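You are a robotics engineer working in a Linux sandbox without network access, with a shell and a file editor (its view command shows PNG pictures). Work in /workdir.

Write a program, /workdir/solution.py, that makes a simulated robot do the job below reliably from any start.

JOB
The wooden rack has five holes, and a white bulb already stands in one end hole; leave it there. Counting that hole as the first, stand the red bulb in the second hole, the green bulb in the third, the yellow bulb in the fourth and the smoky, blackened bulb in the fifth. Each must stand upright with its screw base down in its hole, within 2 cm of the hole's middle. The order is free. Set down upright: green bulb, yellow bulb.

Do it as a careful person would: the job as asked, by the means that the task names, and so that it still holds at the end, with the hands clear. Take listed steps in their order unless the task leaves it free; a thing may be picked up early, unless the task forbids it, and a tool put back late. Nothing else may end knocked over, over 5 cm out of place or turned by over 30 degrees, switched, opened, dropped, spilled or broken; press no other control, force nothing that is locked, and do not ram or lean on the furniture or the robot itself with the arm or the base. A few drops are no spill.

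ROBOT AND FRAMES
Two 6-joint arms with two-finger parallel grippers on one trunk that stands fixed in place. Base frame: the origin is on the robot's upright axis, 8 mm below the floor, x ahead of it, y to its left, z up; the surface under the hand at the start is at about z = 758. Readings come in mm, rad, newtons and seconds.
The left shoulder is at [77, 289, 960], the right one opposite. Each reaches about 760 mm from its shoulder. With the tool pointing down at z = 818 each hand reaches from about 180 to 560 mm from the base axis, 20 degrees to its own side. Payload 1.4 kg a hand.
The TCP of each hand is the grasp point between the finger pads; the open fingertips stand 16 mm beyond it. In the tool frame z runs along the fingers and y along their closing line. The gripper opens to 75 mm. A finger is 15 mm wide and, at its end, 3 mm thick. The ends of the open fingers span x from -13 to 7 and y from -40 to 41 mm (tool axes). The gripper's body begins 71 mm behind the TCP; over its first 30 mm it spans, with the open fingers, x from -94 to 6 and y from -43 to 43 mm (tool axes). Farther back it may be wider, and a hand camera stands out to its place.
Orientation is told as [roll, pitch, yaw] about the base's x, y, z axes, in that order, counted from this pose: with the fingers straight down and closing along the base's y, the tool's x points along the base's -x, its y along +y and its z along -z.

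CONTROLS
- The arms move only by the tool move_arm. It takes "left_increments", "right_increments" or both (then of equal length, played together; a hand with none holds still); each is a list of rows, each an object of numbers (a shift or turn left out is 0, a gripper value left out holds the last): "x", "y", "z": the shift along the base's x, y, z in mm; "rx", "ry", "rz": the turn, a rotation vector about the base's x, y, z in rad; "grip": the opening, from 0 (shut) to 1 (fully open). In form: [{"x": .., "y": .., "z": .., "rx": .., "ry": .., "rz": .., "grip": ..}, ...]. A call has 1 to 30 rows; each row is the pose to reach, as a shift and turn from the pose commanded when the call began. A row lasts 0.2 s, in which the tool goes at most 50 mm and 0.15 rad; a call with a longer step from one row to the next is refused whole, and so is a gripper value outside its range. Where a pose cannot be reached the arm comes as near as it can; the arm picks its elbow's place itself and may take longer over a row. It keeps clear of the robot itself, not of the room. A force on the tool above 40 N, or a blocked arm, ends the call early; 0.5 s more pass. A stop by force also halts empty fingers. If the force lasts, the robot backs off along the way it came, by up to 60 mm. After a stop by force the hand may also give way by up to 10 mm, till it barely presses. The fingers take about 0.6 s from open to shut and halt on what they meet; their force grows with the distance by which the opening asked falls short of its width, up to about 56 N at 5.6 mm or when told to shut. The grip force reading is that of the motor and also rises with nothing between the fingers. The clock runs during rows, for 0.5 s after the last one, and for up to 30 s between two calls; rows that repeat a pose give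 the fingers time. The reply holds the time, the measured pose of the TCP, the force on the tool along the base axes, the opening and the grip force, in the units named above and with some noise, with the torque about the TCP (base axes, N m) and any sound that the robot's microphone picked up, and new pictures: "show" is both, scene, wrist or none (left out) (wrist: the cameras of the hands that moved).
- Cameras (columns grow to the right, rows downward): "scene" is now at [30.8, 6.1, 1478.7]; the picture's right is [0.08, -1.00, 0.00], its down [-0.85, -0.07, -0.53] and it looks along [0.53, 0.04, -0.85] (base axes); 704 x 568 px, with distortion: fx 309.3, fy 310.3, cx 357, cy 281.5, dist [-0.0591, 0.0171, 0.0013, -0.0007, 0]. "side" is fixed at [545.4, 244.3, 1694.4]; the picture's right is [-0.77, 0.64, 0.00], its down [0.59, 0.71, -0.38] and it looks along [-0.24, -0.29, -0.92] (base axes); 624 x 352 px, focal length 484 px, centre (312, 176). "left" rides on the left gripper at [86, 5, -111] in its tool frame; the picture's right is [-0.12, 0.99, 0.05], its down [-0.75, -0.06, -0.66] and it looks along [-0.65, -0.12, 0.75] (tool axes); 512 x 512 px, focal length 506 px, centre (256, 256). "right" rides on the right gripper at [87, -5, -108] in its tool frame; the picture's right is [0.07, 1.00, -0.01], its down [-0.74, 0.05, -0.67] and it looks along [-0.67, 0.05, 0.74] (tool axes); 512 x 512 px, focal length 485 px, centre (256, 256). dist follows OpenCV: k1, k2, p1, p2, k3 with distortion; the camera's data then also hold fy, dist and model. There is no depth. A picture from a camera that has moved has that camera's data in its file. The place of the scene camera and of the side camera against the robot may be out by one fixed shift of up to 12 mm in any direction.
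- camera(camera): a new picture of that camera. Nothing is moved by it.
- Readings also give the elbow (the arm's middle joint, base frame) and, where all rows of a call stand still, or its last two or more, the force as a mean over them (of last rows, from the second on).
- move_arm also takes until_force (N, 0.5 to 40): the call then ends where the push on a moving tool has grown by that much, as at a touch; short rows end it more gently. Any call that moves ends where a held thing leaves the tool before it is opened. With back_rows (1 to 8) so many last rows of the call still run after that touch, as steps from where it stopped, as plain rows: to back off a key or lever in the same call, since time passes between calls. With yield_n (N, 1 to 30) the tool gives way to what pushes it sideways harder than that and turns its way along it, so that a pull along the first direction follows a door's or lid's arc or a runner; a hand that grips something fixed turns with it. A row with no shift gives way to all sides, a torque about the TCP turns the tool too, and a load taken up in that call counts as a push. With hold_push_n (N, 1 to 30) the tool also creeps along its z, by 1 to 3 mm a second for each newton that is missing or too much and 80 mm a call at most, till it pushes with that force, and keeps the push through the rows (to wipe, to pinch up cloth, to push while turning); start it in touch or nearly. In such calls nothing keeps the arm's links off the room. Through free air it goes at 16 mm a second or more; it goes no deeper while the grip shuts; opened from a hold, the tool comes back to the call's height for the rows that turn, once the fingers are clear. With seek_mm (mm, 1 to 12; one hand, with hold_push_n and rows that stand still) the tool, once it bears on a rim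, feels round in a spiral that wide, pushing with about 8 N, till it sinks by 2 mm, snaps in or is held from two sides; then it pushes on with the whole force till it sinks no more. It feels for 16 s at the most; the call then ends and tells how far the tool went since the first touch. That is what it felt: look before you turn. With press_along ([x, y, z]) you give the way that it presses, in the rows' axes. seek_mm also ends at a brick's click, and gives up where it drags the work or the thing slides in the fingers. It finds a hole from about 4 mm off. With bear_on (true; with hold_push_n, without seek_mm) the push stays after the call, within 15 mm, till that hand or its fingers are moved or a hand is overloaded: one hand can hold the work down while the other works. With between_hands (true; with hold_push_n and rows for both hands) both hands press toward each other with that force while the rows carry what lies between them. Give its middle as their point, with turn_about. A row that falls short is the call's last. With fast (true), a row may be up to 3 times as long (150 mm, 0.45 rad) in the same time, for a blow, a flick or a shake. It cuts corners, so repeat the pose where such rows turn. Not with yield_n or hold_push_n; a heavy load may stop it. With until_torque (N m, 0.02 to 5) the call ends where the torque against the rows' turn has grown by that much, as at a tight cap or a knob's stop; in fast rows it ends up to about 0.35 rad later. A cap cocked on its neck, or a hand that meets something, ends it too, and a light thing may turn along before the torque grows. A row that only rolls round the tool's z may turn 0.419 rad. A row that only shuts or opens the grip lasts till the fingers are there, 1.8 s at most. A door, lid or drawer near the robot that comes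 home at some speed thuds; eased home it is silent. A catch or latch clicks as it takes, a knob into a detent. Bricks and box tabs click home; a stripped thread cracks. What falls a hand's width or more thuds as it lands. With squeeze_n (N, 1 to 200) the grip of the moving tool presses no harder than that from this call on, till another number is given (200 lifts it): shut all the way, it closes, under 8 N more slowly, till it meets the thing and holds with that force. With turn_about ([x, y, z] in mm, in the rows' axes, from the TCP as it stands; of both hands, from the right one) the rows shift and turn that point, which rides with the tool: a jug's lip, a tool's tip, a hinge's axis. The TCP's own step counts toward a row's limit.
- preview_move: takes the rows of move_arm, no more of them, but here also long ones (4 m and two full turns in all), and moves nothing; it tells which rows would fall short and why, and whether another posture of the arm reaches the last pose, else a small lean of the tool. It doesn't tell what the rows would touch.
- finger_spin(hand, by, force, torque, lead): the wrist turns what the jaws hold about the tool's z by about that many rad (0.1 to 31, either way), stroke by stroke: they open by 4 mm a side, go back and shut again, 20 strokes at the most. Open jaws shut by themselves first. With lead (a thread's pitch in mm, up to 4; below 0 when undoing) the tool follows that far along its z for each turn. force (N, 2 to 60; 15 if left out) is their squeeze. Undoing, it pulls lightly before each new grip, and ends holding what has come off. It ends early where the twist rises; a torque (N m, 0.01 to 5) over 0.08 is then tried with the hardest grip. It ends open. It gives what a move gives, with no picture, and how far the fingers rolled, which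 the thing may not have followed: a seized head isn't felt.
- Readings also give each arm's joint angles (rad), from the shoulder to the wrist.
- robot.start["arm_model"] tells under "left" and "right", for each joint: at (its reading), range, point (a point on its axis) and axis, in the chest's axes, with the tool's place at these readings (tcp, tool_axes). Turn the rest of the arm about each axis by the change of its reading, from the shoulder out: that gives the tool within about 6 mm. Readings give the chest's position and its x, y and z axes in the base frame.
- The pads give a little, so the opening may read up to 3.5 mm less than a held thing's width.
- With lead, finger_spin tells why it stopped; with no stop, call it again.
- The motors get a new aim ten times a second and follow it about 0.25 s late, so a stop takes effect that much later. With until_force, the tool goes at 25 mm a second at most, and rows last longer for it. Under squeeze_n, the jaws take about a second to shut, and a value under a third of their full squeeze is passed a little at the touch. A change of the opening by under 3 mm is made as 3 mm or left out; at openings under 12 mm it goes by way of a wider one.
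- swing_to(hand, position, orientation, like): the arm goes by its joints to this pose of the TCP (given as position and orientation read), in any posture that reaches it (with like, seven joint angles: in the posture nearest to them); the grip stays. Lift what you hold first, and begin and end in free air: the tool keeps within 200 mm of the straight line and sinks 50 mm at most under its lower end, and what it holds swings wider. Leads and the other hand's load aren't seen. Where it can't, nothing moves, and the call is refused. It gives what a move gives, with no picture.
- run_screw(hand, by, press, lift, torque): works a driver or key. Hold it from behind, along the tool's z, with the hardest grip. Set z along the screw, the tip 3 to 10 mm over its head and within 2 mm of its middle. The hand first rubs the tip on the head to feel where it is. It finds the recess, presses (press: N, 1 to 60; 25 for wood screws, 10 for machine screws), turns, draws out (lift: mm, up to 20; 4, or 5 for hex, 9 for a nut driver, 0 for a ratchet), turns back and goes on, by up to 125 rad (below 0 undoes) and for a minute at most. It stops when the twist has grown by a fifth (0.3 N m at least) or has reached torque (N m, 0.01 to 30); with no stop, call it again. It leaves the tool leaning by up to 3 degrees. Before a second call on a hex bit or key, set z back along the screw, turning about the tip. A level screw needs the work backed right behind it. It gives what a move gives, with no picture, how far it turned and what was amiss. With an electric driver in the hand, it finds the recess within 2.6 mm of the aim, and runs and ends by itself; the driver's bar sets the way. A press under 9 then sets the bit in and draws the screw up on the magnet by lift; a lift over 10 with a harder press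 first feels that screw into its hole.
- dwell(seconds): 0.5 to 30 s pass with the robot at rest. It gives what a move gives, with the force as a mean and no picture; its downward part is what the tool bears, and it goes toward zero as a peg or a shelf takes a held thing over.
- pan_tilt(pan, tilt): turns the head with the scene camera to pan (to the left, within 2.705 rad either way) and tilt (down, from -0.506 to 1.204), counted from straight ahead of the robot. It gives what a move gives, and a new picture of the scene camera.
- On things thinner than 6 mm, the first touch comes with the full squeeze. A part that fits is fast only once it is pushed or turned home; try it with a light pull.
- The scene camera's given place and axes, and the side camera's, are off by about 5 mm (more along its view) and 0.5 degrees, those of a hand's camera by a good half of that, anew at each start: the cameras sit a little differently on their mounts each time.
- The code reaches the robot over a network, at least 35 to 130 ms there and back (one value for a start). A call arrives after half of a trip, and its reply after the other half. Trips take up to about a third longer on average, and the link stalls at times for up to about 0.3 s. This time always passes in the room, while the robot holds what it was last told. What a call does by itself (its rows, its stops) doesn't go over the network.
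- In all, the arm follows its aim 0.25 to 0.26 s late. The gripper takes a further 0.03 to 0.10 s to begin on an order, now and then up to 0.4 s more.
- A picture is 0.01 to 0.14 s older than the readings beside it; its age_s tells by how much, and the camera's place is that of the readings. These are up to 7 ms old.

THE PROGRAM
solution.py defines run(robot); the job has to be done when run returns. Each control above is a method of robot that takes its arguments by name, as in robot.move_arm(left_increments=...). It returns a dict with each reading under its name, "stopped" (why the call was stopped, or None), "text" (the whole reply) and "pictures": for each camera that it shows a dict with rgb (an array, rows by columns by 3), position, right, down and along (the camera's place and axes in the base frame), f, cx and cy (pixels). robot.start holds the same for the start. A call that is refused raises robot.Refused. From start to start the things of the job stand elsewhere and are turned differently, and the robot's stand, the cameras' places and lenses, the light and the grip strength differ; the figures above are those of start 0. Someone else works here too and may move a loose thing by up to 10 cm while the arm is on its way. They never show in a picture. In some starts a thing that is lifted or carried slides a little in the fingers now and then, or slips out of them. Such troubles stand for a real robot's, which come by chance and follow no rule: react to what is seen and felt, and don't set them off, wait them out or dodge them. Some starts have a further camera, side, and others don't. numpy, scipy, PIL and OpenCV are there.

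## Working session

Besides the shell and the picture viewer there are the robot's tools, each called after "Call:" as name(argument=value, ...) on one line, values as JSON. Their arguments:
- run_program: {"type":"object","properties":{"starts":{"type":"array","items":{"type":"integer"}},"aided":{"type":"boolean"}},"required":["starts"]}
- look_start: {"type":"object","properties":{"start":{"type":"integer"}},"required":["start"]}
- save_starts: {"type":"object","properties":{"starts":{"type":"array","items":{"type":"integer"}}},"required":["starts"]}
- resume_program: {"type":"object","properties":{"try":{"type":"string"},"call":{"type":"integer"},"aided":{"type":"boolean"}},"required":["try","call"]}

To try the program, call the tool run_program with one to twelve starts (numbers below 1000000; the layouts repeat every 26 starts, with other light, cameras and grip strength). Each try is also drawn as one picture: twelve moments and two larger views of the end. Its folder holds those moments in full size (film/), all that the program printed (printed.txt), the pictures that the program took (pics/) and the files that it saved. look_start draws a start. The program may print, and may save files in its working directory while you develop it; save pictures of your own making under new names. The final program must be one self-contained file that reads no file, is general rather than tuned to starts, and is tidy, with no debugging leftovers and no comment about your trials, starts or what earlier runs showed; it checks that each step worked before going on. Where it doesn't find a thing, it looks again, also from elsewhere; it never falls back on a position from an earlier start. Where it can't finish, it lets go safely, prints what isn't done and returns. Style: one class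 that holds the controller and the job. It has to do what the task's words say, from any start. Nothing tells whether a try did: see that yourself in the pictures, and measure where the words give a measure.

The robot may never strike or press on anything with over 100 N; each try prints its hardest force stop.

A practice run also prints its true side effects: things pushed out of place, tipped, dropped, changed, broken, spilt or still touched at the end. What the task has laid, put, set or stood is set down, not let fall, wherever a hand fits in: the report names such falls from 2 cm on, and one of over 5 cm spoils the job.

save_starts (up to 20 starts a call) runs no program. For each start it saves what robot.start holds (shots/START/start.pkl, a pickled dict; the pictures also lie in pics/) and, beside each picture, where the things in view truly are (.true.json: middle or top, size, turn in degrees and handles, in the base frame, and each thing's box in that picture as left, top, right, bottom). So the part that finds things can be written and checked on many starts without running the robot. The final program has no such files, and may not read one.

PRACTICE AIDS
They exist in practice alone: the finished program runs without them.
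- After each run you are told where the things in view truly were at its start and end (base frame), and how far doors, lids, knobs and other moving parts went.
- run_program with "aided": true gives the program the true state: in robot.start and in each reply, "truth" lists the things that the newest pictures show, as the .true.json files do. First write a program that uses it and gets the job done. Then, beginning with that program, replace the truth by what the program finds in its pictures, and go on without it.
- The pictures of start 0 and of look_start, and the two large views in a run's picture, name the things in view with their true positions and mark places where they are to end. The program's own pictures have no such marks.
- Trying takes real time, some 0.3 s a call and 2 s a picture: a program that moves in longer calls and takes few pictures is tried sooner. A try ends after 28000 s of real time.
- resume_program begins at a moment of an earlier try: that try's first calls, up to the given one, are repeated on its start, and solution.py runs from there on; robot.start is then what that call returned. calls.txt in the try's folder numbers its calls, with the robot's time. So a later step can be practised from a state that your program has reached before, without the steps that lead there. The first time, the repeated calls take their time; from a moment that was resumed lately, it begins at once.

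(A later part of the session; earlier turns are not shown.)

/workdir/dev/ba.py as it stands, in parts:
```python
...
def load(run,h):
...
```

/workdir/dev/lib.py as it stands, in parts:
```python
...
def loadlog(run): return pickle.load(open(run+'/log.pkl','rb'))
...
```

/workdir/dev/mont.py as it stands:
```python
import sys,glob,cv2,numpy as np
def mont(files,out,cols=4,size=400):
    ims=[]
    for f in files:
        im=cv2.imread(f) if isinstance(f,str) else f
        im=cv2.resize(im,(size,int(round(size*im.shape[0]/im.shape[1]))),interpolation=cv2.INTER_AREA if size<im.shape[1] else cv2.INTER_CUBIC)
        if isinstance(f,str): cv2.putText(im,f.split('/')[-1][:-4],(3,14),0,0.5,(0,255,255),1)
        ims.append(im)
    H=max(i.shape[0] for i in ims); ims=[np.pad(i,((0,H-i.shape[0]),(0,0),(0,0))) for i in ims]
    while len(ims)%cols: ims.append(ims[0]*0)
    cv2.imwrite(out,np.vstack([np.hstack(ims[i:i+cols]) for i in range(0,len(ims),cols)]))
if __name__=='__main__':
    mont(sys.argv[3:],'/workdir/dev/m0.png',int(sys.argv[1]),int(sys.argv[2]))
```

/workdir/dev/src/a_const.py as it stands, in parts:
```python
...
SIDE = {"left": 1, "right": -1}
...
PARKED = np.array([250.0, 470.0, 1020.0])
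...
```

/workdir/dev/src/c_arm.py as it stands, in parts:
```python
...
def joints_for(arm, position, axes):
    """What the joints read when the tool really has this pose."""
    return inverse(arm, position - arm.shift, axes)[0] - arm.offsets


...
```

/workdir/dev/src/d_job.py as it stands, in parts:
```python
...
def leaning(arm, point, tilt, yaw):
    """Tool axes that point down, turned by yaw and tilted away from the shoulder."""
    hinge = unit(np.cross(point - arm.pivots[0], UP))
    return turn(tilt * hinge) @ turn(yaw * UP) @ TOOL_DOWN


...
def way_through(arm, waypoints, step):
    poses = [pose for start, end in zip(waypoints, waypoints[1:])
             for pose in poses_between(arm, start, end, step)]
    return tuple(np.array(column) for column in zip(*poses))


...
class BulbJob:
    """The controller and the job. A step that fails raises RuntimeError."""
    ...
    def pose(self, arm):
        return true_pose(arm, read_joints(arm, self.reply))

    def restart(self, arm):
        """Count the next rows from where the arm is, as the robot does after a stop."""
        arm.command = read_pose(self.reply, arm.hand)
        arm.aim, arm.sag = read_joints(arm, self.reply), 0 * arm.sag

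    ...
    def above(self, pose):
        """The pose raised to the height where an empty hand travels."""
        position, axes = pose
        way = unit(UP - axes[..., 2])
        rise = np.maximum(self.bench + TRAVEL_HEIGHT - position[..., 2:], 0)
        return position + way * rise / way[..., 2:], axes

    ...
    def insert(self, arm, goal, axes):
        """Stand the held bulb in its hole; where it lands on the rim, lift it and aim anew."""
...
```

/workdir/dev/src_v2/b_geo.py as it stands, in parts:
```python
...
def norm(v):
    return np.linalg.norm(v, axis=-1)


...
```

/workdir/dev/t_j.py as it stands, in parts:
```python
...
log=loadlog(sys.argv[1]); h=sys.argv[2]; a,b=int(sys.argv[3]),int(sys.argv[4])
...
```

```bash
cd /workdir; sed -n '/plan green/,/TROUBLE/p' runs/016_start2/notes.txt | cut -c1-150 | head -90
```

```text
#33 plan green right 3.25 1.00 insert [509.4  53.5 830.2] [ -0.   -0.  -57.3]
#36 loose green ([-6.6  0.7  3.9] [  0.7   2.  -57.3] 0.60) (0.24 -0.00)
#36 lined [ 0.9  7.5 52.5]
#37 loose green ([ 0.4 -0.4  0.1] [  0.7   2.1 -57.3] 0.59) (0.10 0.14 -0.01)
#37 lined [-3.  -0.2 52.1]
#38 held [-3.3  1.5 -4.7] [27.  -0.2 50.5] lean [1.3 2.6] 0.61
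#38 at grip [-0.3  1.5  0.3]
#39 held [-0.9  0.1 -2.9] [26.6 -0.2 50.8] lean [1.5 3. ] 0.59
#39 at grip [2.1 0.1 2.1]
#40 carry 17.85 [ 0.8 30.   0. ]
#42 held [-0.4 -0.  -3.3] [26.7  0.  50.7] lean [1.5 3.1] 0.58
#42 rack [-2.2  2.8  2.7] [ 0.5  0.1 -0.6] 0.94 0.67
#43 hover [2.1 0.8 8.1] [ 0.  -0.7  0. ] [ 0.4 -2.2  0.  -5.2 -1.5 -0.3  0.8]
#44 PECK green 0 [ 0.1  0.2 -2.4]
#45 depth [-0.5  0.9 -2.8]
#46 held [-0.5 -0.  -3.2] [27.   0.3 50.6] lean [-0.5 -0.4] 0.58
#46 rack [ 7.5 -3.2 -0.7] [-0.1  0.1 -0.3] 0.80 0.61
#47 hover [ 3.2  2.6 11.8] [0.1 0.4 0. ] [-0.7 -3.   0.  -8.2  2.4 -1.   0.8]
#48 PECK green 1 [ 1.5 -0.4 -0.8]
#49 depth [ 0.1  0.7 -1.3]
#50 held [-0.6 -0.  -3.2] [27.1 -0.1 50.5] lean [ 0.3 -0.2] 0.56
#50 rack [ 4.  -2.1 -0. ] [0.1 0.2 0.2] 0.79 0.57
#51 hover [ 3.4  2.9 14.8] [-0.5  0.2  0. ] [ 0.  -4.   0.   7.6 -9.  -0.8  1.3]
#52 PECK green 2 [ 0.7  0.2 -0.8]
#53 depth [ 0.2  1.7 -1. ]
#54 held [-0.5 -0.1 -3.2] [27.5  0.2 50.3] lean [-0.9 -0.7] 0.60
#54 rack [ 1.3 -0.3  0.1] [-0.1 -0.1  0. ] 0.87 0.50
#55 hover [ 1.9  2.5 10.2] [-0.7  0.6  0. ] [-0.4 -8.1  0.   2.1 -5.5 -0.9  0.9]
#56 hover [ 3.7  2.  14.7] [-0.1 -0.7  0. ] [ 0.6 -1.5  0.   2.8 -6.7  0.6  2.6]
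#57 PECK green 3 [ 1.1  1.8 -1. ]
#58 depth [ 0.1  1.1 -1.5]
#59 held [-0.5 -0.1 -3.2] [27.5  0.  50.3] lean [-0.3 -0.3] 0.58
#59 rack [-1.   0.4 -0. ] [-0.   0.1 -0. ] 0.87 0.51
#60 hover [1.8 1.3 7. ] [-0.1 -0.   0. ] [ 2.  -8.3  0.  -0.2 -4.4  1.   1.3]
#61 PECK green 4 [-3.   1.1 -1.2]
#62 depth [-1.   1.4 -1.2]
#63 held [-0.4 -0.1 -3.4] [27.2 -0.1 50.4] lean [0.3 0.2] 0.58
#63 rack [-1.1  0.2  0.3] [ 0.   0.1 -0.1] 0.84 0.53
#64 hover [ 3.3  2.4 13.7] [-0.3 -0.1  0. ] [ 0.5 -4.8  0.  -0.2 -4.9 -1.8  1.5]
#65 PECK green 5 [ 1.9 -1.5 -1.2]
#66 depth [-1.3  1.1 -1.6]
#67 held [-0.4 -0.1 -3.4] [27.4 -0.  50.3] lean [ 0.1 -0. ] 0.57
#67 rack [ 1.1 -0.3 -0.2] [0.  0.1 0.1] 0.83 0.54
#68 hover [ 2.8  2.1 10. ] [0.2 0.3 0. ] [ 0.  -2.1  0.  -7.6  2.1 -2.3  1.7]
#69 PECK green 6 [-0.   1.9 -0.7]
#70 depth [-0.9  1.9 -1.3]
#71 held [-0.5 -0.1 -3.3] [27.7 -0.1 50.2] lean [-0.4 -0.3] 0.58
#71 rack [ 0.3 -0.2  0.1] [-0.  0.  0.] 0.83 0.51
#72 hover [ 4.   2.9 14.7] [0.1 0.3 0. ] [  0.1   1.9   0.  -12.8   6.1  -1.8   0.2]
#73 PECK green 7 [-0.8 -2.  -1.6]
#74 depth [ 0.3  1.1 -1.9]
#75 held [-0.4 -0.1 -3.5] [27.7 -0.1 50.2] lean [ 0. -0.] 0.56
#75 rack [-0.   0.3  0. ] [ 0.1  0.1 -0.1] 0.84 0.55
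#76 hover [ 2.7  1.6 11.4] [-0.2 -0.5  0. ] [ 0.1 -0.5  0.  -2.4 -1.3 -3.3 -0.6]
#77 PECK green 8 [ 3.   1.1 -1.1]
#78 depth [-0.1  1.2 -1.5]
#79 held [-0.4 -0.1 -3.4] [27.6 -0.2 50.2] lean [ 0.1 -0.1] 0.57
#79 rack [ 0.1 -0.2  0.1] [0.  0.1 0.1] 0.84 0.54
#80 hover [0.8 2.5 7.4] [-1.2  1.1  0. ] [ 0.6 -6.1  0.   2.  -4.5 -0.6  0.8]
#81 hover [1.3 0.9 7.3] [-0.6 -0.5  0. ] [ 0.4 -4.   0.  -1.1 -3.7 -1.1  1.6]
#82 PECK green 9 [-2.   1.5 -1.2]
#83 depth [-0.9  1.  -1.8]
#84 held [-0.4 -0.1 -3.6] [28.3 -0.1 49.8] lean [ 0.  -0.5] 0.56
#84 rack [-0.  -0.5  0.5] [ 0.3  0.1 -0.2] 0.85 0.59
#85 hover [1.7 1.9 4.4] [0.6 1.1 0. ] [ 0.1 -2.   0.  -4.8 -0.6 -1.9  1.8]
#86 hover [1.  1.2 7. ] [-0.8 -0.1  0. ] [ 0.  -4.2  0.   0.  -5.2 -1.4  1.8]
#87 hover [1.  2.4 6.8] [-0.8  1.2  0. ] [-0.4 -4.   0.  -1.1 -4.1  0.3  1.6]
#88 hover [1.3 0.1 4.4] [ 0.1 -0.7  0. ] [ 0.1 -5.8  0.  -1.9 -4.  -0.4  0.6]
#89 PECK green 10 [ 0.9 -1.5 -2.8]
#90 depth [-0.1  0.9 -3.1]
#91 held [ 0.3 -0.1 -4.5] [27.6 -0.2 50.2] lean [1. 1.] 0.59
#91 rack [-4.1  1.8  0.7] [ 0.2 -0.1  0.2] 0.94 0.63
#92 hover [2.1 1.2 9.4] [-0.3 -0.5  0. ] [ 1.  -1.8  0.  -0.7 -5.6 -1.4  0.9]
#93 PECK green 11 [ 1.   2.7 -4.7]
#94 depth [-0.9  1.1 -5.4]
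#95 TROUBLE the green bulb does not go into its hole
#111 plan green right 3.25 0.99 insert [509.8  53.8 830.2] [ -0.   -0.  -57.3]
#114 loose green ([-3.6  1.2  3.1] [ -0.6   0.2 -57.3] 0.44) (0.22 0.06)
#114 lined [ 1.   3.6 52.9]
#115 loose green ([-1.2  0.9  0. ] [ -0.4   0.3 -57.3] 0.44) (0.22 0.16 0.03 0.01)
#115 lined [-3.1  1.8 53.7]
#116 held [-2.1 -0.4 -3.2] [26.9  5.  50.4] lean [1.8 2.4] 0.61
#116 at grip [ 0.9 -0.4  1.8]
#117 carry 17.83 [ 0.8 30.   0. ]
#119 held [-0.8  0.1 -3. ] [26.8  4.9 50.4] lean [1.2 2.5] 0.57
#119 rack [-2.1  3.8  1.1] [ 0.1  0.2 -0.6] 0.79 0.62
#120 hover [ 2.1  0.5 10. ] [-0.4 -1.4  0. ] [-0.1 -1.6  0.  -5.6 -3.2 -1.3 -0.3]
#121 hover [3.2 0.2 7.7] [ 1.2 -1.3  0. ] [  1.3   2.1   0.  -12.    2.   -2.1  -0.4]
#122 hover [1.8 1.7 7.6] [-0.2  0.2  0. ] [  1.4   2.8   0.  -12.3   2.2  -1.2   0.7]
#123 PECK green 0 [-1.9 -0.3 -9.6]
```

```bash
cd /workdir; cat dev/t_j.py; python - <<'EOF'
import pickle,numpy as np
np.set_printoptions(suppress=True,precision=3,linewidth=200)
L=pickle.load(open('runs/016_start2/log.pkl','rb'))
for i in list(range(39,70))+list(range(84,95)):
    r=L[i][2]; T={t['name']:t for t in r.get('truth',[])}
    g=T.get('green bulb',{}); print(i,r['right_position'],np.array(r['right_joint angles'])[[0,1,3,4,5,6]],r['right_contact_force'],g.get('centre'),g.get('tilt'),T.get('wooden bulb rack',{}).get('centre'))
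print(g)
EOF
python dev/mont.py 4 400 runs/016_start2/sk0{42,46,50,54,59,63,84,91}.png
```

```text
from lib import *
log=loadlog(sys.argv[1]); h=sys.argv[2]; a,b=int(sys.argv[3]),int(sys.argv[4])
arm=make_arm(h,log[0][2]); p,R=arm.command
print(np.degrees(arm.limits).T)
for i,(n,k,r) in enumerate(log):
    if h+'_increments' in k:
        row=k[h+'_increments'][-1]; p=p+[row.get(c,0) for c in 'xyz']; R=turn(np.array([row.get(c,0.) for c in ('rx','ry','rz')]))@R
        if a<=i<=b:
            print(i,'cmd',np.degrees(inverse(arm,p,R)[0]),'read',np.degrees(r[h+'_joint angles']),'d',read_pose(r,h)[0]-p,r[h+'_contact_force']); print('    ',r['text'].split('clock')[0][:400].replace('\n',' '))
        if r['stopped']: p,R=read_pose(r,h)
39 [381.9, 165.2, 836.3] [ 0.946  0.881  1.203  0.461  1.45  -0.222] [-5.1, -5.8, -0.5] [388.0, 148.0, 801.0] 0 [512.0, 49.0, 764.0]
40 [381.5, 165.5, 836.4] [ 0.948  0.881  1.204  0.461  1.45  -0.222] [-1.7, -2.2, 0.3] [388.0, 148.0, 801.0] 0 [512.0, 49.0, 764.0]
41 [380.2, 164.5, 879.6] [ 0.949  0.843  1.096  0.62   1.449 -0.222] [0.7, 0.7, -1.4] [385.0, 147.0, 844.0] 1 [512.0, 49.0, 764.0]
42 [514.6, 60.9, 889.0] [ 0.628  0.956  0.846  0.792  1.297 -0.506] [-5.3, -3.9, -1.3] [515.0, 48.0, 857.0] 1 [512.0, 49.0, 764.0]
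43 [514.0, 63.7, 872.7] [ 0.641  1.028  0.763  0.843  1.325 -0.504] [-2.5, -2.4, -0.5] [512.0, 50.0, 840.0] 2 [512.0, 49.0, 764.0]
44 [513.1, 64.0, 861.9] [ 0.642  1.056  0.747  0.85   1.326 -0.503] [3.5, 1.9, 5.4] [511.0, 49.0, 831.0] 3 [512.0, 49.0, 764.0]
45 [512.3, 64.4, 861.6] [ 0.644  1.04   0.778  0.826  1.326 -0.499] [1.2, -0.4, 4.5] [511.0, 50.0, 831.0] 3 [512.0, 49.0, 764.0]
46 [511.9, 64.4, 882.3] [ 0.646  1.056  0.663  0.932  1.33  -0.503] [3.2, 2.5, -0.5] [504.0, 54.0, 850.0] 4 [512.0, 49.0, 764.0]
47 [521.9, 61.8, 875.9] [ 0.632  1.044  0.724  0.855  1.325 -0.518] [4.0, 3.0, 1.2] [518.0, 50.0, 843.0] 2 [512.0, 49.0, 764.0]
48 [521.8, 59.8, 862.9] [ 0.628  1.077  0.703  0.867  1.321 -0.52 ] [-8.8, -5.5, 1.2] [516.0, 49.0, 832.0] 3 [512.0, 49.0, 764.0]
49 [520.1, 60.7, 862.5] [ 0.63   1.058  0.744  0.838  1.321 -0.515] [-1.1, -0.3, 5.2] [516.0, 49.0, 832.0] 3 [512.0, 49.0, 764.0]
50 [521.0, 59.5, 888.4] [ 0.628  1.08   0.597  0.967  1.323 -0.517] [-6.1, -3.0, -2.6] [510.0, 52.0, 856.0] 3 [512.0, 49.0, 764.0]
51 [526.1, 59.0, 878.8] [ 0.62   1.058  0.686  0.878  1.312 -0.525] [-4.7, -3.9, -0.2] [520.0, 49.0, 846.0] 2 [512.0, 49.0, 764.0]
52 [525.0, 58.1, 862.8] [ 0.62   1.089  0.681  0.876  1.311 -0.524] [1.4, 0.2, 5.5] [518.0, 48.0, 832.0] 3 [512.0, 49.0, 764.0]
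53 [524.4, 58.5, 862.6] [ 0.621  1.079  0.702  0.86   1.309 -0.522] [3.5, 2.9, 6.8] [518.0, 48.0, 832.0] 3 [512.0, 49.0, 764.0]
54 [523.4, 57.1, 877.7] [ 0.621  1.107  0.585  0.967  1.314 -0.522] [2.9, 2.9, -0.8] [511.0, 50.0, 845.0] 4 [512.0, 49.0, 764.0]
55 [527.2, 60.3, 874.4] [ 0.621  1.068  0.686  0.867  1.312 -0.524] [3.7, 2.8, -0.2] [521.0, 50.0, 841.0] 2 [512.0, 49.0, 764.0]
56 [528.4, 59.3, 879.0] [ 0.618  1.058  0.689  0.867  1.311 -0.527] [-5.6, -4.4, -1.1] [522.0, 49.0, 847.0] 1 [512.0, 49.0, 764.0]
57 [526.7, 59.2, 863.0] [ 0.62   1.084  0.695  0.857  1.309 -0.524] [2.2, 1.9, 5.4] [520.0, 48.0, 832.0] 3 [512.0, 49.0, 764.0]
58 [526.3, 59.3, 862.5] [ 0.62   1.077  0.712  0.845  1.311 -0.518] [-6.4, -3.9, 3.2] [520.0, 48.0, 832.0] 2 [512.0, 49.0, 764.0]
59 [525.5, 56.3, 879.6] [ 0.618  1.1    0.595  0.955  1.312 -0.524] [-0.6, -0.3, -1.9] [514.0, 49.0, 847.0] 4 [512.0, 49.0, 764.0]
60 [524.2, 58.5, 871.1] [ 0.621  1.051  0.73   0.846  1.311 -0.52 ] [4.0, 4.2, -1.0] [519.0, 48.0, 838.0] 2 [512.0, 49.0, 764.0]
61 [521.7, 59.5, 862.6] [ 0.625  1.065  0.733  0.845  1.312 -0.52 ] [-11.1, -8.1, 0.9] [518.0, 47.0, 832.0] 3 [512.0, 49.0, 764.0]
62 [522.1, 59.0, 862.7] [ 0.623  1.056  0.75   0.831  1.309 -0.518] [-0.6, -0.4, 3.6] [518.0, 47.0, 832.0] 3 [512.0, 49.0, 764.0]
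63 [523.3, 58.0, 884.7] [ 0.621  1.075  0.625  0.941  1.314 -0.52 ] [-0.6, 1.1, -1.3] [513.0, 50.0, 852.0] 3 [512.0, 49.0, 764.0]
64 [526.7, 59.4, 878.1] [ 0.621  1.068  0.668  0.888  1.314 -0.527] [-4.0, -1.4, -0.7] [519.0, 50.0, 845.0] 2 [512.0, 49.0, 764.0]
65 [525.5, 57.0, 862.9] [ 0.618  1.087  0.686  0.874  1.311 -0.525] [-12.9, -7.7, 1.8] [517.0, 48.0, 832.0] 3 [512.0, 49.0, 764.0]
66 [523.5, 58.4, 862.5] [ 0.621  1.072  0.717  0.853  1.309 -0.522] [-5.6, -3.4, 2.4] [517.0, 48.0, 832.0] 3 [512.0, 49.0, 764.0]
67 [523.5, 59.1, 885.4] [ 0.623  1.089  0.595  0.958  1.314 -0.522] [1.4, 1.5, -1.0] [512.0, 51.0, 853.0] 3 [512.0, 49.0, 764.0]
68 [525.8, 61.2, 874.2] [ 0.623  1.068  0.684  0.871  1.314 -0.52 ] [-5.9, -3.7, -1.0] [519.0, 51.0, 842.0] 2 [512.0, 49.0, 764.0]
69 [524.8, 60.2, 863.2] [ 0.623  1.096  0.665  0.883  1.312 -0.52 ] [0.3, 0.3, 3.3] [517.0, 50.0, 832.0] 3 [512.0, 49.0, 764.0]
84 [525.3, 57.9, 892.1] [ 0.618  1.084  0.579  0.969  1.307 -0.524] [-1.4, -1.3, 0.2] [514.0, 50.0, 860.0] 3 [512.0, 49.0, 764.0]
85 [527.1, 56.8, 869.4] [ 0.613  1.038  0.761  0.815  1.3   -0.525] [1.0, 1.1, -0.6] [523.0, 44.0, 838.0] 1 [512.0, 49.0, 764.0]
86 [526.6, 56.2, 871.9] [ 0.611  1.037  0.756  0.826  1.297 -0.525] [0.0, -0.1, -1.0] [523.0, 43.0, 840.0] 2 [512.0, 49.0, 764.0]
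87 [526.4, 57.1, 871.8] [ 0.613  1.033  0.766  0.815  1.295 -0.525] [5.1, 2.7, 0.9] [523.0, 44.0, 840.0] 1 [512.0, 49.0, 764.0]
88 [526.9, 55.2, 869.3] [ 0.611  1.037  0.764  0.819  1.299 -0.524] [-6.7, -4.0, -1.9] [523.0, 42.0, 838.0] 2 [512.0, 49.0, 764.0]
89 [526.0, 56.1, 862.0] [ 0.613  1.047  0.771  0.806  1.299 -0.524] [-5.1, -4.6, 1.7] [523.0, 42.0, 832.0] 2 [512.0, 49.0, 764.0]
90 [525.9, 56.0, 861.7] [ 0.611  1.038  0.791  0.792  1.297 -0.522] [-5.7, -3.0, 3.8] [523.0, 42.0, 832.0] 2 [512.0, 49.0, 764.0]
91 [526.3, 57.3, 892.4] [ 0.614  1.049  0.651  0.915  1.304 -0.522] [3.8, 3.3, 0.8] [518.0, 47.0, 860.0] 2 [512.0, 49.0, 764.0]
92 [523.3, 63.5, 874.5] [ 0.628  1.061  0.698  0.862  1.311 -0.513] [-3.5, -2.2, -1.2] [518.0, 51.0, 844.0] 0 [512.0, 49.0, 764.0]
93 [522.5, 63.4, 860.1] [ 0.628  1.087  0.696  0.855  1.311 -0.513] [-1.3, -0.9, 1.9] [516.0, 50.0, 832.0] 1 [512.0, 49.0, 764.0]
94 [521.1, 63.8, 859.5] [ 0.63   1.07   0.737  0.827  1.311 -0.508] [1.9, 1.6, 5.7] [516.0, 50.0, 832.0] 1 [512.0, 49.0, 764.0]
{'name': 'green bulb', 'centre': [516.0, 50.0, 832.0], 'size': [59.0, 59.0, 104.0], 'yaw': 174.0, 'tilt': 1, 'foot_top_z': [779.0, 884.0]}
```

View /workdir/dev/m0.png

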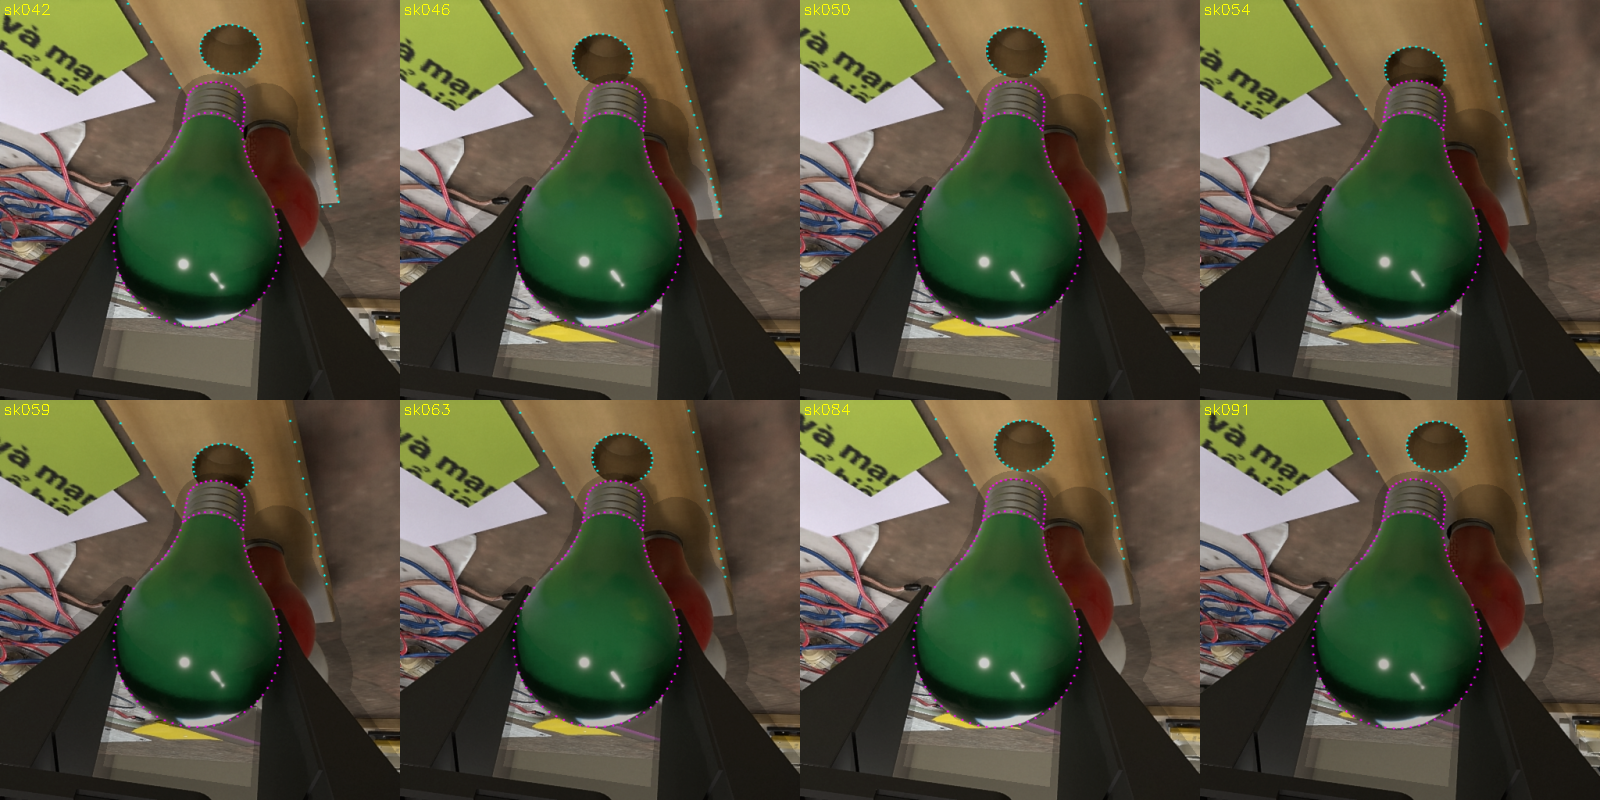

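```bash
cd /workdir; tail -5 runs/016_start2/notes.txt | cut -c1-200; cat > /tmp/t1.py <<'EOF'
import sys; sys.path.insert(0,'dev')
from lib import *
np.set_printoptions(precision=2)
L=loadlog('runs/016_start2'); J=BulbJob(Record(start=L[0][2])); J.reply=L[-1][2]; J.bench=747
for h,a in J.arms.items():
    J.restart(a); print(h,a.aim,J.reply[h+'_joint angles'])
    place=PARKED*[1,SIDE[h],1]; here=J.pose(a)
    if norm(here[0]-place)>60:
        W=way_through(a,[here,J.above(here),(place,leaning(a,place,.25,0))],35); print(joints_for(a,*W)); print(a.limits.T)
EOF
python /tmp/t1.py; grep -n "plan \|TROUBLE\|PECK\|SEATED\|survey" runs/016_start4/notes.txt | cut -c1-130;  grep -n "plan \|TROUBLE\|PECK\|SEATED" runs/016_start[01]/notes.txt | cut -c1-150
```

```text
#137 held [-3.5 -1.  -6.5] [27.4 -0.6 50.3] lean [0.4 2.5] 0.60
#137 at grip [-0.5 -1.  -1.5]
#138 carry 18.56 [0.2 0.  0. ]
#140 TRUTH moved yellow bulb (408.00 -9.00 834.00) (362.00 -2.00 773.00) 77
#141 TROUBLE FAULT dropped
camera -1.55 35.50 0.55
camera 2.75 35.80 0.83
left [-0.61 -0.17  0.    1.8   1.23  1.6  -0.59] [-0.611, -0.166, 0.0, 1.805, 1.227, 1.604, -0.59]
right [ 0.63  0.99  0.    0.66  1.44  1.21 -0.9 ] [0.628, 0.983, 0.0, 0.665, 1.436, 1.213, -0.901]
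[[ 0.62  1.08  0.    0.36  1.64  1.21 -0.91]
 [ 0.58  0.79  0.    0.87  1.4   1.24 -0.84]
 [ 0.55  0.63  0.    1.12  1.3   1.27 -0.77]
 [ 0.5   0.5   0.    1.3   1.24  1.31 -0.71]
 [ 0.46  0.39  0.    1.44  1.2   1.34 -0.66]
 [ 0.4   0.29  0.    1.55  1.18  1.37 -0.61]
 [ 0.34  0.2   0.    1.64  1.17  1.4  -0.57]
 [ 0.27  0.11  0.    1.72  1.17  1.44 -0.54]
 [ 0.19  0.04  0.    1.78  1.18  1.46 -0.52]
 [ 0.09 -0.03  0.    1.82  1.2   1.49 -0.51]
 [-0.01 -0.09  0.    1.85  1.21  1.52 -0.51]
 [-0.12 -0.13  0.    1.87  1.23  1.54 -0.53]
 [-0.24 -0.16  0.    1.87  1.24  1.56 -0.55]
 [-0.36 -0.17  0.    1.86  1.25  1.58 -0.57]
 [-0.49 -0.17  0.    1.84  1.25  1.59 -0.59]
 [-0.61 -0.15  0.    1.8   1.24  1.6  -0.61]]
[[-2.57 -1.52  0.    0.05 -1.52  0.05 -2.04]
 [ 1.38  2.04  0.    3.04  1.52  3.09  2.04]]
4:#3 survey [521.5  64.9 800.9] {'white': 0} {'red': array([342. , 280. , 845.4]), 'green': array([405. , 100. , 845.4]), 'yellow'
5:#9 survey [521.5  64.9 800.9] {'white': 0} {'red': array([342. , 280. , 845.4]), 'green': array([405. , 100. , 845.4]), 'yellow'
7:#15 survey [521.5  64.9 800.9] {'white': 0} {'red': array([342. , 280. , 845.4]), 'green': array([405. , 100. , 845.4]), 'yellow
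12:#16 plan red left 3.16 0.91 insert [512.6 132.3 853.4] [ -0.   -0.  -57.3]
23:#26 PECK red 0 [ -1.9   0.7 -10.4]
27:#29 SEATED [ -0.6   1.1 -20.8]
28:#33 survey [521.   64.8 800.9] {'white': 0, 'red': 1} {'green': array([405. , 100. , 845.4]), 'yellow': array([405. , -62. , 84
32:#34 plan green left 3.19 0.91 insert [521.   64.8 853.4] [ -0.   -0.  -57.3]
39:#41 TROUBLE FAULT dropped
40:#45 survey [521.   64.8 800.9] {'white': 0, 'red': 1} {'green': array([372. , 166. , 845.4]), 'yellow': array([405. , -62. , 84
44:#47 plan green left 1.92 0.43 insert [521.   64.8 853.4] [ -0.   -0.  -57.3]
56:#57 PECK green 0 [ 1.2  0.4 -2.1]
62:#62 PECK green 1 [ 1.   0.6 -2.4]
67:#66 PECK green 2 [ 2.2  0.3 -3. ]
76:#74 PECK green 3 [ 0.8  2.5 -8.1]
81:#78 SEATED [  7.7   2.7 -22.4]
82:#82 survey [524.5  65.  800.9] {'white': 0, 'red': 1, 'green': 2} {'yellow': array([405. , -62. , 845.4]), 'smoky': array([ 423
86:#83 plan yellow right 3.18 0.91 insert [535.1  -2.1 853.4] [ -0.   -0.  -57.3]
95:#91 TROUBLE FAULT dropped
96:#95 survey [524.5  65.  800.9] {'white': 0, 'red': 1, 'green': 2} {'yellow': array([375. , -44. , 845.4]), 'smoky': array([ 423
100:#97 plan yellow left 1.07 0.30 insert [535.1  -2.1 853.4] [ -0.   -0.  -57.3]
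114:#109 PECK yellow 0 [ 0.1  0.3 -3.8]
119:#113 PECK yellow 1 [ 1.2 -0.1 -2.8]
124:#117 PECK yellow 2 [ 0.5  0.  -3.7]
129:#121 PECK yellow 3 [ 0.   1.3 -4.3]
135:#126 PECK yellow 4 [-0.3 -0.1 -3.6]
140:#130 PECK yellow 5 [ 3.1  0.1 -3.7]
146:#135 PECK yellow 6 [-0.6  1.9 -4.6]
151:#139 PECK yellow 7 [ 3.2 -2.4  3.4]
156:#143 PECK yellow 8 [7.2 0.2 3.2]
161:#147 PECK yellow 9 [-0.1  1.  -3. ]
169:#154 PECK yellow 10 [ 3.4 -0.6  0.1]
174:#158 PECK yellow 11 [ 1.1  4.6 -3.9]
180:#163 SEATED [  3.9   2.3 -21.8]
182:#168 survey [523.1  56.8 800.9] {'white': 0, 'red': 1, 'green': 2, 'yellow': 3} {'smoky': array([ 423. , -248. ,  845.4])}
185:#169 plan smoky right 3.25 0.96 insert [549.3 -76.6 853.4] [ -0.   -0.  -57.3]
194:#177 PECK smoky 0 [-1.   0.3 -4.5]
199:#181 PECK smoky 1 [-1.   0.7 -5. ]
207:#188 PECK smoky 2 [-0.8 -0.7 -5. ]
214:#194 PECK smoky 3 [-0.   0.8 -5. ]
223:#202 PECK smoky 4 [-1.4 -0.1 -8.4]
227:#205 SEATED [  1.4   0.8 -20.7]
228:#209 survey [521.1  56.3 800.9] {'white': 0, 'red': 1, 'green': 2, 'yellow': 3, 'smoky': 4} {}
runs/016_start0/notes.txt:12:#16 plan red left 2.79 0.78 insert [496.4  59.1 841.7] [ -0.   -0.  -57.3]
runs/016_start0/notes.txt:20:#23 TROUBLE FAULT dropped
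runs/016_start0/notes.txt:29:#29 plan red left 1.65 0.36 stand [374.  280.  833.7] [ -0.   -0.  -57.3]
runs/016_start0/notes.txt:44:#46 plan red left 2.78 0.78 insert [496.4  59.1 841.7] [ -0.   -0.  -57.3]
runs/016_start0/notes.txt:54:#55 PECK red 0 [-1.2  1.8 -9.6]
runs/016_start0/notes.txt:58:#58 SEATED [  0.4   0.5 -21. ]
runs/016_start0/notes.txt:63:#63 plan green right 3.09 0.90 insert [503.2  -8.6 841.7] [ -0.   -0.  -57.3]
runs/016_start0/notes.txt:72:#72 TROUBLE FAULT dropped
runs/016_start0/notes.txt:109:#89 plan green left 1.04 0.30 lay [361.8  97.8 788.6] [ -1.6  55.5 -14.2]
runs/016_start0/notes.txt:130:#104 plan green left 2.01 0.42 stand [358.7 127.6 833.7] [ -0.   -0.  -57.3]
runs/016_start0/notes.txt:148:#122 plan green right 3.04 0.90 insert [503.1  -8.6 841.7] [ -0.   -0.  -57.3]
runs/016_start0/notes.txt:161:#133 PECK green 0 [ -1.3  -1.4 -11.4]
runs/016_start0/notes.txt:165:#136 SEATED [  6.1  -7.7 -20. ]
runs/016_start0/notes.txt:170:#141 plan yellow right 3.29 0.93 insert [509.8 -76.2 841.7] [ -0.   -0.  -57.3]
runs/016_start0/notes.txt:179:#149 PECK yellow 0 [-1.6 -0.5 -9.5]
runs/016_start0/notes.txt:183:#152 SEATED [ -0.8   0.4 -21.3]
runs/016_start0/notes.txt:187:#157 plan smoky right 3.27 0.93 insert [ 516.4 -143.8  841.7] [ -0.   -0.  -57.3]
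runs/016_start0/notes.txt:196:#165 PECK smoky 0 [ -1.8  -1.  -11.7]
runs/016_start0/notes.txt:200:#168 SEATED [ -3.4   2.2 -20. ]
runs/016_start1/notes.txt:12:#16 plan red left 2.85 0.85 insert [577.8  39.3 824.2] [ -0.   -0.  -57.3]
runs/016_start1/notes.txt:23:#25 PECK red 0 [ -2.1  -0.4 -12. ]
runs/016_start1/notes.txt:27:#28 SEATED [  2.1  -2.9 -20.8]
runs/016_start1/notes.txt:32:#33 plan green right 2.91 0.86 insert [575.3 -28.5 824.2] [ -0.   -0.  -57.3]
runs/016_start1/notes.txt:41:#42 TROUBLE FAULT dropped
runs/016_start1/notes.txt:56:#48 plan green left 0.81 0.22 lay [447.9  36.7 771.1] [ -1.6  55.5 -14.2]
runs/016_start1/notes.txt:81:#61 plan green left 0.96 0.31 lay [419.1  67.8 771.1] [ -1.6  55.5 -14.2]
runs/016_start1/notes.txt:100:#75 plan green left 1.53 0.22 stand [419.1  67.8 816.2] [ -0.   -0.  -57.3]
runs/016_start1/notes.txt:115:#93 plan yellow right 3.29 0.96 insert [572.6 -96.5 824.2] [ -0.   -0.  -57.3]
runs/016_start1/notes.txt:127:#103 PECK yellow 0 [ 4.4  2.  -0.1]
runs/016_start1/notes.txt:132:#107 PECK yellow 1 [ -1.6  -1.2 -11.2]
runs/016_start1/notes.txt:136:#110 SEATED [  2.6   0.9 -20.6]
runs/016_start1/notes.txt:140:#115 plan smoky right 3.36 0.99 insert [ 573.3 -163.8  824.2] [ -0.   -0.  -57.3]
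runs/016_start1/notes.txt:149:#123 TROUBLE FAULT dropped
runs/016_start1/notes.txt:155:#131 TROUBLE the smoky bulb is not where the head saw it
runs/016_start1/notes.txt:161:#137 TROUBLE the smoky bulb is not where the head saw it
runs/016_start1/notes.txt:167:#143 TROUBLE the smoky bulb is not where the head saw it
runs/016_start1/notes.txt:172:#146 plan green right 2.61 0.78 insert [577.1 -27.9 824.2] [ -0.   -0.  -57.3]
runs/016_start1/notes.txt:184:#158 PECK green 0 [ 1.5 -2.1 -3.6]
runs/016_start1/notes.txt:189:#162 PECK green 1 [ -1.3  -1.3 -11. ]
runs/016_start1/notes.txt:193:#165 SEATED [  5.7  -3.3 -21.1]
runs/016_start1/notes.txt:199:#173 TROUBLE the smoky bulb is not where the head saw it
runs/016_start1/notes.txt:205:#179 TROUBLE the smoky bulb is not where the head saw it
runs/016_start1/notes.txt:211:#185 TROUBLE the smoky bulb is not where the head saw it
runs/016_start1/notes.txt:217:#191 TROUBLE the smoky bulb is not where the head saw it
runs/016_start1/notes.txt:223:#197 TROUBLE the smoky bulb is not where the head saw it
runs/016_start1/notes.txt:229:#203 TROUBLE the smoky bulb is not where the head saw it
runs/016_start1/notes.txt:235:#209 TROUBLE the smoky bulb is not where the head saw it
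runs/016_start1/notes.txt:241:#215 TROUBLE the smoky bulb is not where the head saw it
```

```bash
cd /workdir; cat > dev/t_tr.py <<'EOF'
import pickle,numpy as np,sys,re
np.set_printoptions(suppress=True,precision=2,linewidth=200)
run,h,name,a,b=sys.argv[1:6]
L=pickle.load(open(run+'/log.pkl','rb')); N=open(run+'/notes.txt').read().split('\n')
for i in range(int(a),int(b)+1):
    r=L[i][2]; T={t['name']:t for t in r.get('truth',[])}
    g=T.get(name+' bulb',{}); k=T.get('wooden bulb rack',{})
    n=' | '.join(l.split(' ',1)[1][:28] for l in N if l.startswith('#%d '%i) and ' held' not in l)
    print(i,np.array(r[h+'_joint angles'])[[0,1,3,4,5,6]],g.get('centre'),g.get('tilt'),np.round(np.array(r[h+'_position'])-g.get('centre',0),1),k.get('centre'),k.get('yaw'),n)
EOF
python dev/t_tr.py runs/016_start4 right blackened 175 203;  python dev/t_tr.py runs/016_start4 left yellow 106 135; python dev/mont.py 4 400 runs/016_start4/sk1{75,79,83,96}.png $(ls runs/016_start4/sk1{0[5-9],1}*.png | head -4)
```

```text
175 [ 0.41  0.88  0.99  0.89  1.34 -0.96] [559.0, -80.0, 859.0] 1 [-1.  -2.2 21.1] [536.0, 53.0, 770.0] -79.0 rack [-0.6 -1.3  4.3] [-0.1 
176 [ 0.41  0.86  1.08  0.8   1.37 -0.96] [560.0, -82.0, 846.0] 1 [-1.3 -0.9 21.7] [536.0, 53.0, 770.0] -79.0 hover [2.  1.3 5.9] [0.2 0.5
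177 [ 0.42  0.88  1.07  0.8   1.37 -0.96] [559.0, -83.0, 837.0] 2 [-2.  -0.1 20.2] [535.0, 53.0, 770.0] -79.0 PECK smoky 0 [-1.   0.3 -4.5
178 [ 0.41  0.87  1.09  0.79  1.37 -0.96] [558.0, -83.0, 837.0] 2 [-0.7 -0.7 20.2] [535.0, 53.0, 770.0] -79.0 depth [-0.1  0.1 -4.6]
179 [ 0.41  0.86  1.01  0.88  1.37 -0.96] [558.0, -82.0, 861.0] 2 [-1.  -1.7 21.8] [535.0, 53.0, 770.0] -79.0 rack [-1.3 -0.4  0.4] [-0.1 
180 [ 0.41  0.84  1.09  0.78  1.37 -0.96] [561.0, -81.0, 850.0] 2 [-1.5 -1.8 21.9] [535.0, 53.0, 770.0] -79.0 hover [3.2 1.2 9.8] [ 0.3 -0
181 [ 0.42  0.87  1.09  0.78  1.37 -0.96] [559.0, -82.0, 837.0] 2 [-1.9 -0.7 20. ] [534.0, 53.0, 770.0] -79.0 PECK smoky 1 [-1.   0.7 -5. 
182 [ 0.41  0.87  1.09  0.78  1.37 -0.96] [559.0, -81.0, 837.0] 2 [-0.9 -2.1 20.2] [534.0, 53.0, 770.0] -79.0 depth [ 0.3  0.7 -4.8]
183 [ 0.41  0.84  1.02  0.87  1.37 -0.96] [560.0, -82.0, 867.0] 2 [-1.5 -0.9 21.5] [534.0, 53.0, 770.0] -79.0 rack [-0.1  0.1 -0.3] [-0.1 
184 [ 0.41  0.84  1.11  0.77  1.37 -0.96] [560.0, -82.0, 848.0] 2 [-1.6 -2.  21.6] [534.0, 53.0, 770.0] -79.0 hover [1.7 0.4 7.8] [-0.6 -0
185 [ 0.41  0.84  1.1   0.77  1.36 -0.96] [561.0, -81.0, 848.0] 1 [-1.8 -1.2 21.3] [534.0, 53.0, 770.0] -79.0 hover [2.7 2.6 7.4] [0.5 1.6
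186 [ 0.41  0.84  1.11  0.78  1.36 -0.96] [560.0, -82.0, 849.0] 1 [-1.6 -2.2 21. ] [534.0, 53.0, 770.0] -79.0 hover [1.6 0.4 8.2] [-0.8 -0
187 [ 0.41  0.84  1.1   0.78  1.36 -0.96] [561.0, -82.0, 852.0] 1 [-1.5 -1.  20.7] [534.0, 53.0, 770.0] -79.0 hover [ 3.1  1.8 10.8] [-0.1
188 [ 0.41  0.86  1.11  0.76  1.36 -0.96] [558.0, -83.0, 837.0] 2 [-1.  -1.1 19.8] [534.0, 53.0, 770.0] -79.0 PECK smoky 2 [-0.8 -0.7 -5. 
189 [ 0.41  0.85  1.13  0.75  1.36 -0.96] [558.0, -82.0, 837.0] 2 [-1.1 -2.1 19.4] [534.0, 53.0, 770.0] -79.0 depth [-0.6  0.4 -5.4]
190 [ 0.41  0.84  1.05  0.84  1.36 -0.96] [558.0, -83.0, 860.0] 2 [-0.9 -1.8 20.7] [534.0, 53.0, 770.0] -79.0 rack [ 0.  -0.7 -0.2] [ 0.  
191 [ 0.41  0.84  1.11  0.76  1.37 -0.96] [562.0, -82.0, 848.0] 2 [-1.6 -1.1 21.8] [534.0, 53.0, 770.0] -79.0 hover [3.  0.5 8.2] [ 0.6 -0
192 [ 0.41  0.84  1.11  0.76  1.36 -0.96] [561.0, -80.0, 847.0] 2 [-1.8 -1.8 21.9] [534.0, 53.0, 770.0] -79.0 hover [1.6 1.9 7.3] [-0.5  0
193 [ 0.41  0.84  1.1   0.78  1.37 -0.96] [562.0, -82.0, 849.0] 2 [-1.6 -0.7 21.6] [534.0, 53.0, 770.0] -79.0 hover [2.8 0.6 9. ] [ 0.2 -0
194 [ 0.41  0.87  1.1   0.77  1.36 -0.96] [560.0, -82.0, 837.0] 2 [-1.8 -1.1 19.5] [534.0, 53.0, 770.0] -79.0 PECK smoky 3 [-0.   0.8 -5. 
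195 [ 0.41  0.86  1.11  0.75  1.36 -0.95] [560.0, -82.0, 836.0] 2 [-1.2 -0.8 20.5] [534.0, 53.0, 770.0] -79.0 depth [ 0.4  0.5 -5. ]
196 [ 0.41  0.85  1.05  0.84  1.36 -0.96] [558.0, -84.0, 858.0] 3 [-1.3 -0.7 21.4] [534.0, 53.0, 770.0] -79.0 rack [-0.6  2.7 -4. ] [-0.1 
197 [ 0.41  0.83  1.15  0.72  1.35 -0.95] [560.0, -79.0, 845.0] 1 [-1.2 -1.1 21.5] [534.0, 53.0, 770.0] -79.0 hover [3.5 2.2 8.9] [0.8 0.9
198 [ 0.41  0.83  1.14  0.74  1.35 -0.95] [559.0, -80.0, 846.0] 1 [-1.5 -1.4 21.4] [534.0, 53.0, 770.0] -79.0 hover [1.8 0.5 9.8] [-1.1 -0
199 [ 0.41  0.83  1.14  0.74  1.35 -0.96] [559.0, -80.0, 845.0] 1 [-1.5 -1.3 21.2] [534.0, 53.0, 770.0] -79.0 hover [1.7 0.6 8.6] [-0.9 -0
200 [ 0.41  0.83  1.14  0.74  1.35 -0.95] [559.0, -80.0, 844.0] 2 [-1.7 -1.  21.1] [534.0, 53.0, 770.0] -79.0 hover [1.4 0.8 7.5] [-0.9 -0
201 [ 0.41  0.84  1.15  0.73  1.35 -0.95] [559.0, -80.0, 841.0] 1 [-1.  -1.7 21.3] [534.0, 53.0, 770.0] -79.0 hover [2.1 0.3 4.7] [ 0.7 -0
202 [ 0.41  0.87  1.14  0.73  1.35 -0.95] [559.0, -80.0, 829.0] 2 [-1.9 -1.1 20.1] [534.0, 53.0, 770.0] -79.0 PECK smoky 4 [-1.4 -0.1 -8.4
203 [ 0.41  0.88  1.17  0.68  1.35 -0.95] [558.0, -80.0, 816.0] 2 [-0.9 -1.2 20.8] [534.0, 53.0, 770.0] -79.0 depth [  0.3   0.3 -20.7]
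106 [0.66 0.94 0.95 0.89 2.18 1.63] [545.0, -5.0, 859.0] 6 [ 2.9  3.2 16.5] [537.0, 62.0, 770.0] -82.0 rack [ 1.  -3.1  4.9] [ 0.1 
107 [0.67 0.94 1.04 0.78 2.22 1.63] [547.0, -7.0, 844.0] 4 [ 1.6  2.2 16.7] [537.0, 62.0, 770.0] -82.0 hover [ 0.3 -1.1  5.2] [-0.9
108 [0.67 0.93 1.03 0.78 2.22 1.62] [547.0, -8.0, 847.0] 3 [ 2.5  2.9 16.7] [537.0, 62.0, 770.0] -82.0 hover [ 1.4 -1.4  8.3] [-0.4
109 [0.67 0.96 1.02 0.79 2.23 1.63] [547.0, -6.0, 836.0] 4 [ 1.8  1.6 15.9] [537.0, 62.0, 770.0] -82.0 PECK yellow 0 [ 0.1  0.3 -3.
110 [0.67 0.96 1.03 0.76 2.24 1.63] [550.0, -6.0, 836.0] 4 [ 1.4  1.4 15.9] [537.0, 61.0, 770.0] -82.0 depth [ 3.8 -0.1 -3.6]
111 [0.67 0.95 0.96 0.86 2.23 1.63] [547.0, -6.0, 857.0] 5 [ 2.1  2.  16.3] [537.0, 61.0, 770.0] -82.0 rack [-0.3 -1.2 -0.5] [0.  0
112 [0.68 0.95 1.01 0.8  2.25 1.63] [548.0, -9.0, 850.0] 4 [ 1.8  1.5 16.6] [537.0, 61.0, 770.0] -82.0 hover [ 2.1 -2.7 11.9] [-0.6
113 [0.68 0.97 1.01 0.79 2.25 1.63] [548.0, -7.0, 837.0] 4 [ 1.5  1.1 15.1] [537.0, 61.0, 770.0] -81.0 PECK yellow 1 [ 1.2 -0.1 -2.
114 [0.68 0.97 1.02 0.76 2.27 1.63] [552.0, -7.0, 836.0] 5 [ 1.3  1.4 15.2] [537.0, 60.0, 770.0] -81.0 depth [ 6.6  0.4 -3.6]
115 [0.68 0.96 0.95 0.87 2.25 1.63] [546.0, -8.0, 857.0] 6 [ 2.6  2.3 16.4] [537.0, 59.0, 770.0] -81.0 rack [-0.  -1.7  0.7] [-0.1 
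116 [0.7  0.97 0.97 0.82 2.29 1.63] [548.0, -12.0, 851.0] 4 [ 2.4  1.4 15.8] [537.0, 59.0, 770.0] -81.0 hover [ 2.5 -2.6 11.6] [-0.1
117 [0.7  1.   0.97 0.81 2.3  1.63] [547.0, -9.0, 836.0] 5 [ 2.1  0.5 15.8] [537.0, 59.0, 770.0] -81.0 PECK yellow 2 [ 0.5  0.  -3.
118 [0.7  0.99 0.99 0.78 2.32 1.62] [550.0, -8.0, 836.0] 7 [ 3.   0.8 14.5] [537.0, 58.0, 770.0] -81.0 depth [ 6.   2.2 -4.8]
119 [0.7  0.97 0.93 0.88 2.3  1.62] [546.0, -8.0, 859.0] 8 [ 2.5  1.  15.2] [537.0, 58.0, 770.0] -81.0 rack [-0.6 -3.2  0.5] [-0.1 
120 [0.72 0.98 0.95 0.82 2.37 1.62] [548.0, -15.0, 856.0] 5 [ 2.4  1.3 15.4] [537.0, 58.0, 770.0] -81.0 hover [ 3.2 -3.6 16.1] [-0.3
121 [0.72 1.02 0.95 0.82 2.38 1.62] [546.0, -11.0, 836.0] 5 [ 1.8 -0.4 15.4] [537.0, 57.0, 770.0] -81.0 PECK yellow 3 [ 0.   1.3 -4.
122 [0.72 1.02 0.96 0.79 2.39 1.62] [550.0, -11.0, 836.0] 6 [ 2.6 -0.3 15. ] [536.0, 56.0, 770.0] -81.0 depth [ 5.8  0.5 -4.5]
123 [0.72 1.   0.88 0.91 2.37 1.62] [544.0, -13.0, 860.0] 8 [ 3.7  0.5 15.6] [536.0, 56.0, 770.0] -81.0 rack [-0.1 -1.1  0.1] [-0.1 
124 [0.76 1.   0.97 0.8  2.48 1.61] [544.0, -16.0, 852.0] 2 [ 1.7 -0.9 15.4] [536.0, 56.0, 770.0] -81.0 hover [ 0.9 -2.6 12.4] [-1.7
125 [0.76 1.   0.97 0.79 2.48 1.61] [545.0, -15.0, 849.0] 2 [ 1.5 -2.1 15.8] [536.0, 56.0, 770.0] -81.0 hover [ 2.1 -2.6  9.8] [ 0. 
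126 [0.76 1.03 0.97 0.78 2.49 1.61] [544.0, -14.0, 837.0] 2 [ 1.9 -1.4 14.5] [536.0, 56.0, 770.0] -81.0 PECK yellow 4 [-0.3 -0.1 -3.
127 [0.76 1.04 0.97 0.77 2.51 1.6 ] [546.0, -13.0, 836.0] 3 [ 2.  -0.5 15.4] [536.0, 56.0, 770.0] -81.0 depth [ 4.1  3.2 -3.7]
128 [0.76 1.02 0.9  0.86 2.49 1.61] [544.0, -13.0, 855.0] 4 [ 3.  -1.  15.9] [536.0, 56.0, 770.0] -81.0 rack [-0.  -1.  -0.2] [-0.1 
129 [0.75 1.01 0.94 0.81 2.46 1.61] [547.0, -17.0, 852.0] 6 [ 3.2 -0.6 15. ] [536.0, 56.0, 770.0] -81.0 hover [ 2.1 -2.  11.9] [-0.4
130 [0.75 1.05 0.92 0.81 2.46 1.61] [547.0, -16.0, 837.0] 6 [ 3.5  0.3 14.6] [536.0, 55.0, 770.0] -81.0 PECK yellow 5 [ 3.1  0.1 -3.
131 [0.75 1.05 0.93 0.8  2.47 1.61] [549.0, -16.0, 837.0] 5 [ 2.4 -0.5 14.3] [536.0, 55.0, 770.0] -81.0 depth [ 3.3  0.1 -3.9]
132 [0.75 1.02 0.87 0.9  2.46 1.61] [545.0, -15.0, 863.0] 7 [ 2.8 -1.  15.1] [536.0, 55.0, 770.0] -81.0 rack [-0.1 -0.5  0. ] [ 0.  
133 [0.76 1.02 0.97 0.78 2.51 1.59] [545.0, -13.0, 846.0] 4 [ 2.7 -1.  15.4] [536.0, 55.0, 770.0] -81.0 hover [ 0.2 -1.2  6. ] [-1. 
134 [0.76 1.01 0.97 0.77 2.51 1.59] [546.0, -13.0, 847.0] 4 [ 3.  -1.  15.6] [536.0, 55.0, 770.0] -81.0 hover [ 1.9 -1.1  7.2] [0.4 
135 [0.76 1.05 0.95 0.79 2.52 1.6 ] [546.0, -11.0, 836.0] 4 [ 1.6 -2.9 15. ] [536.0, 55.0, 770.0] -81.0 PECK yellow 6 [-0.6  1.9 -4.
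```

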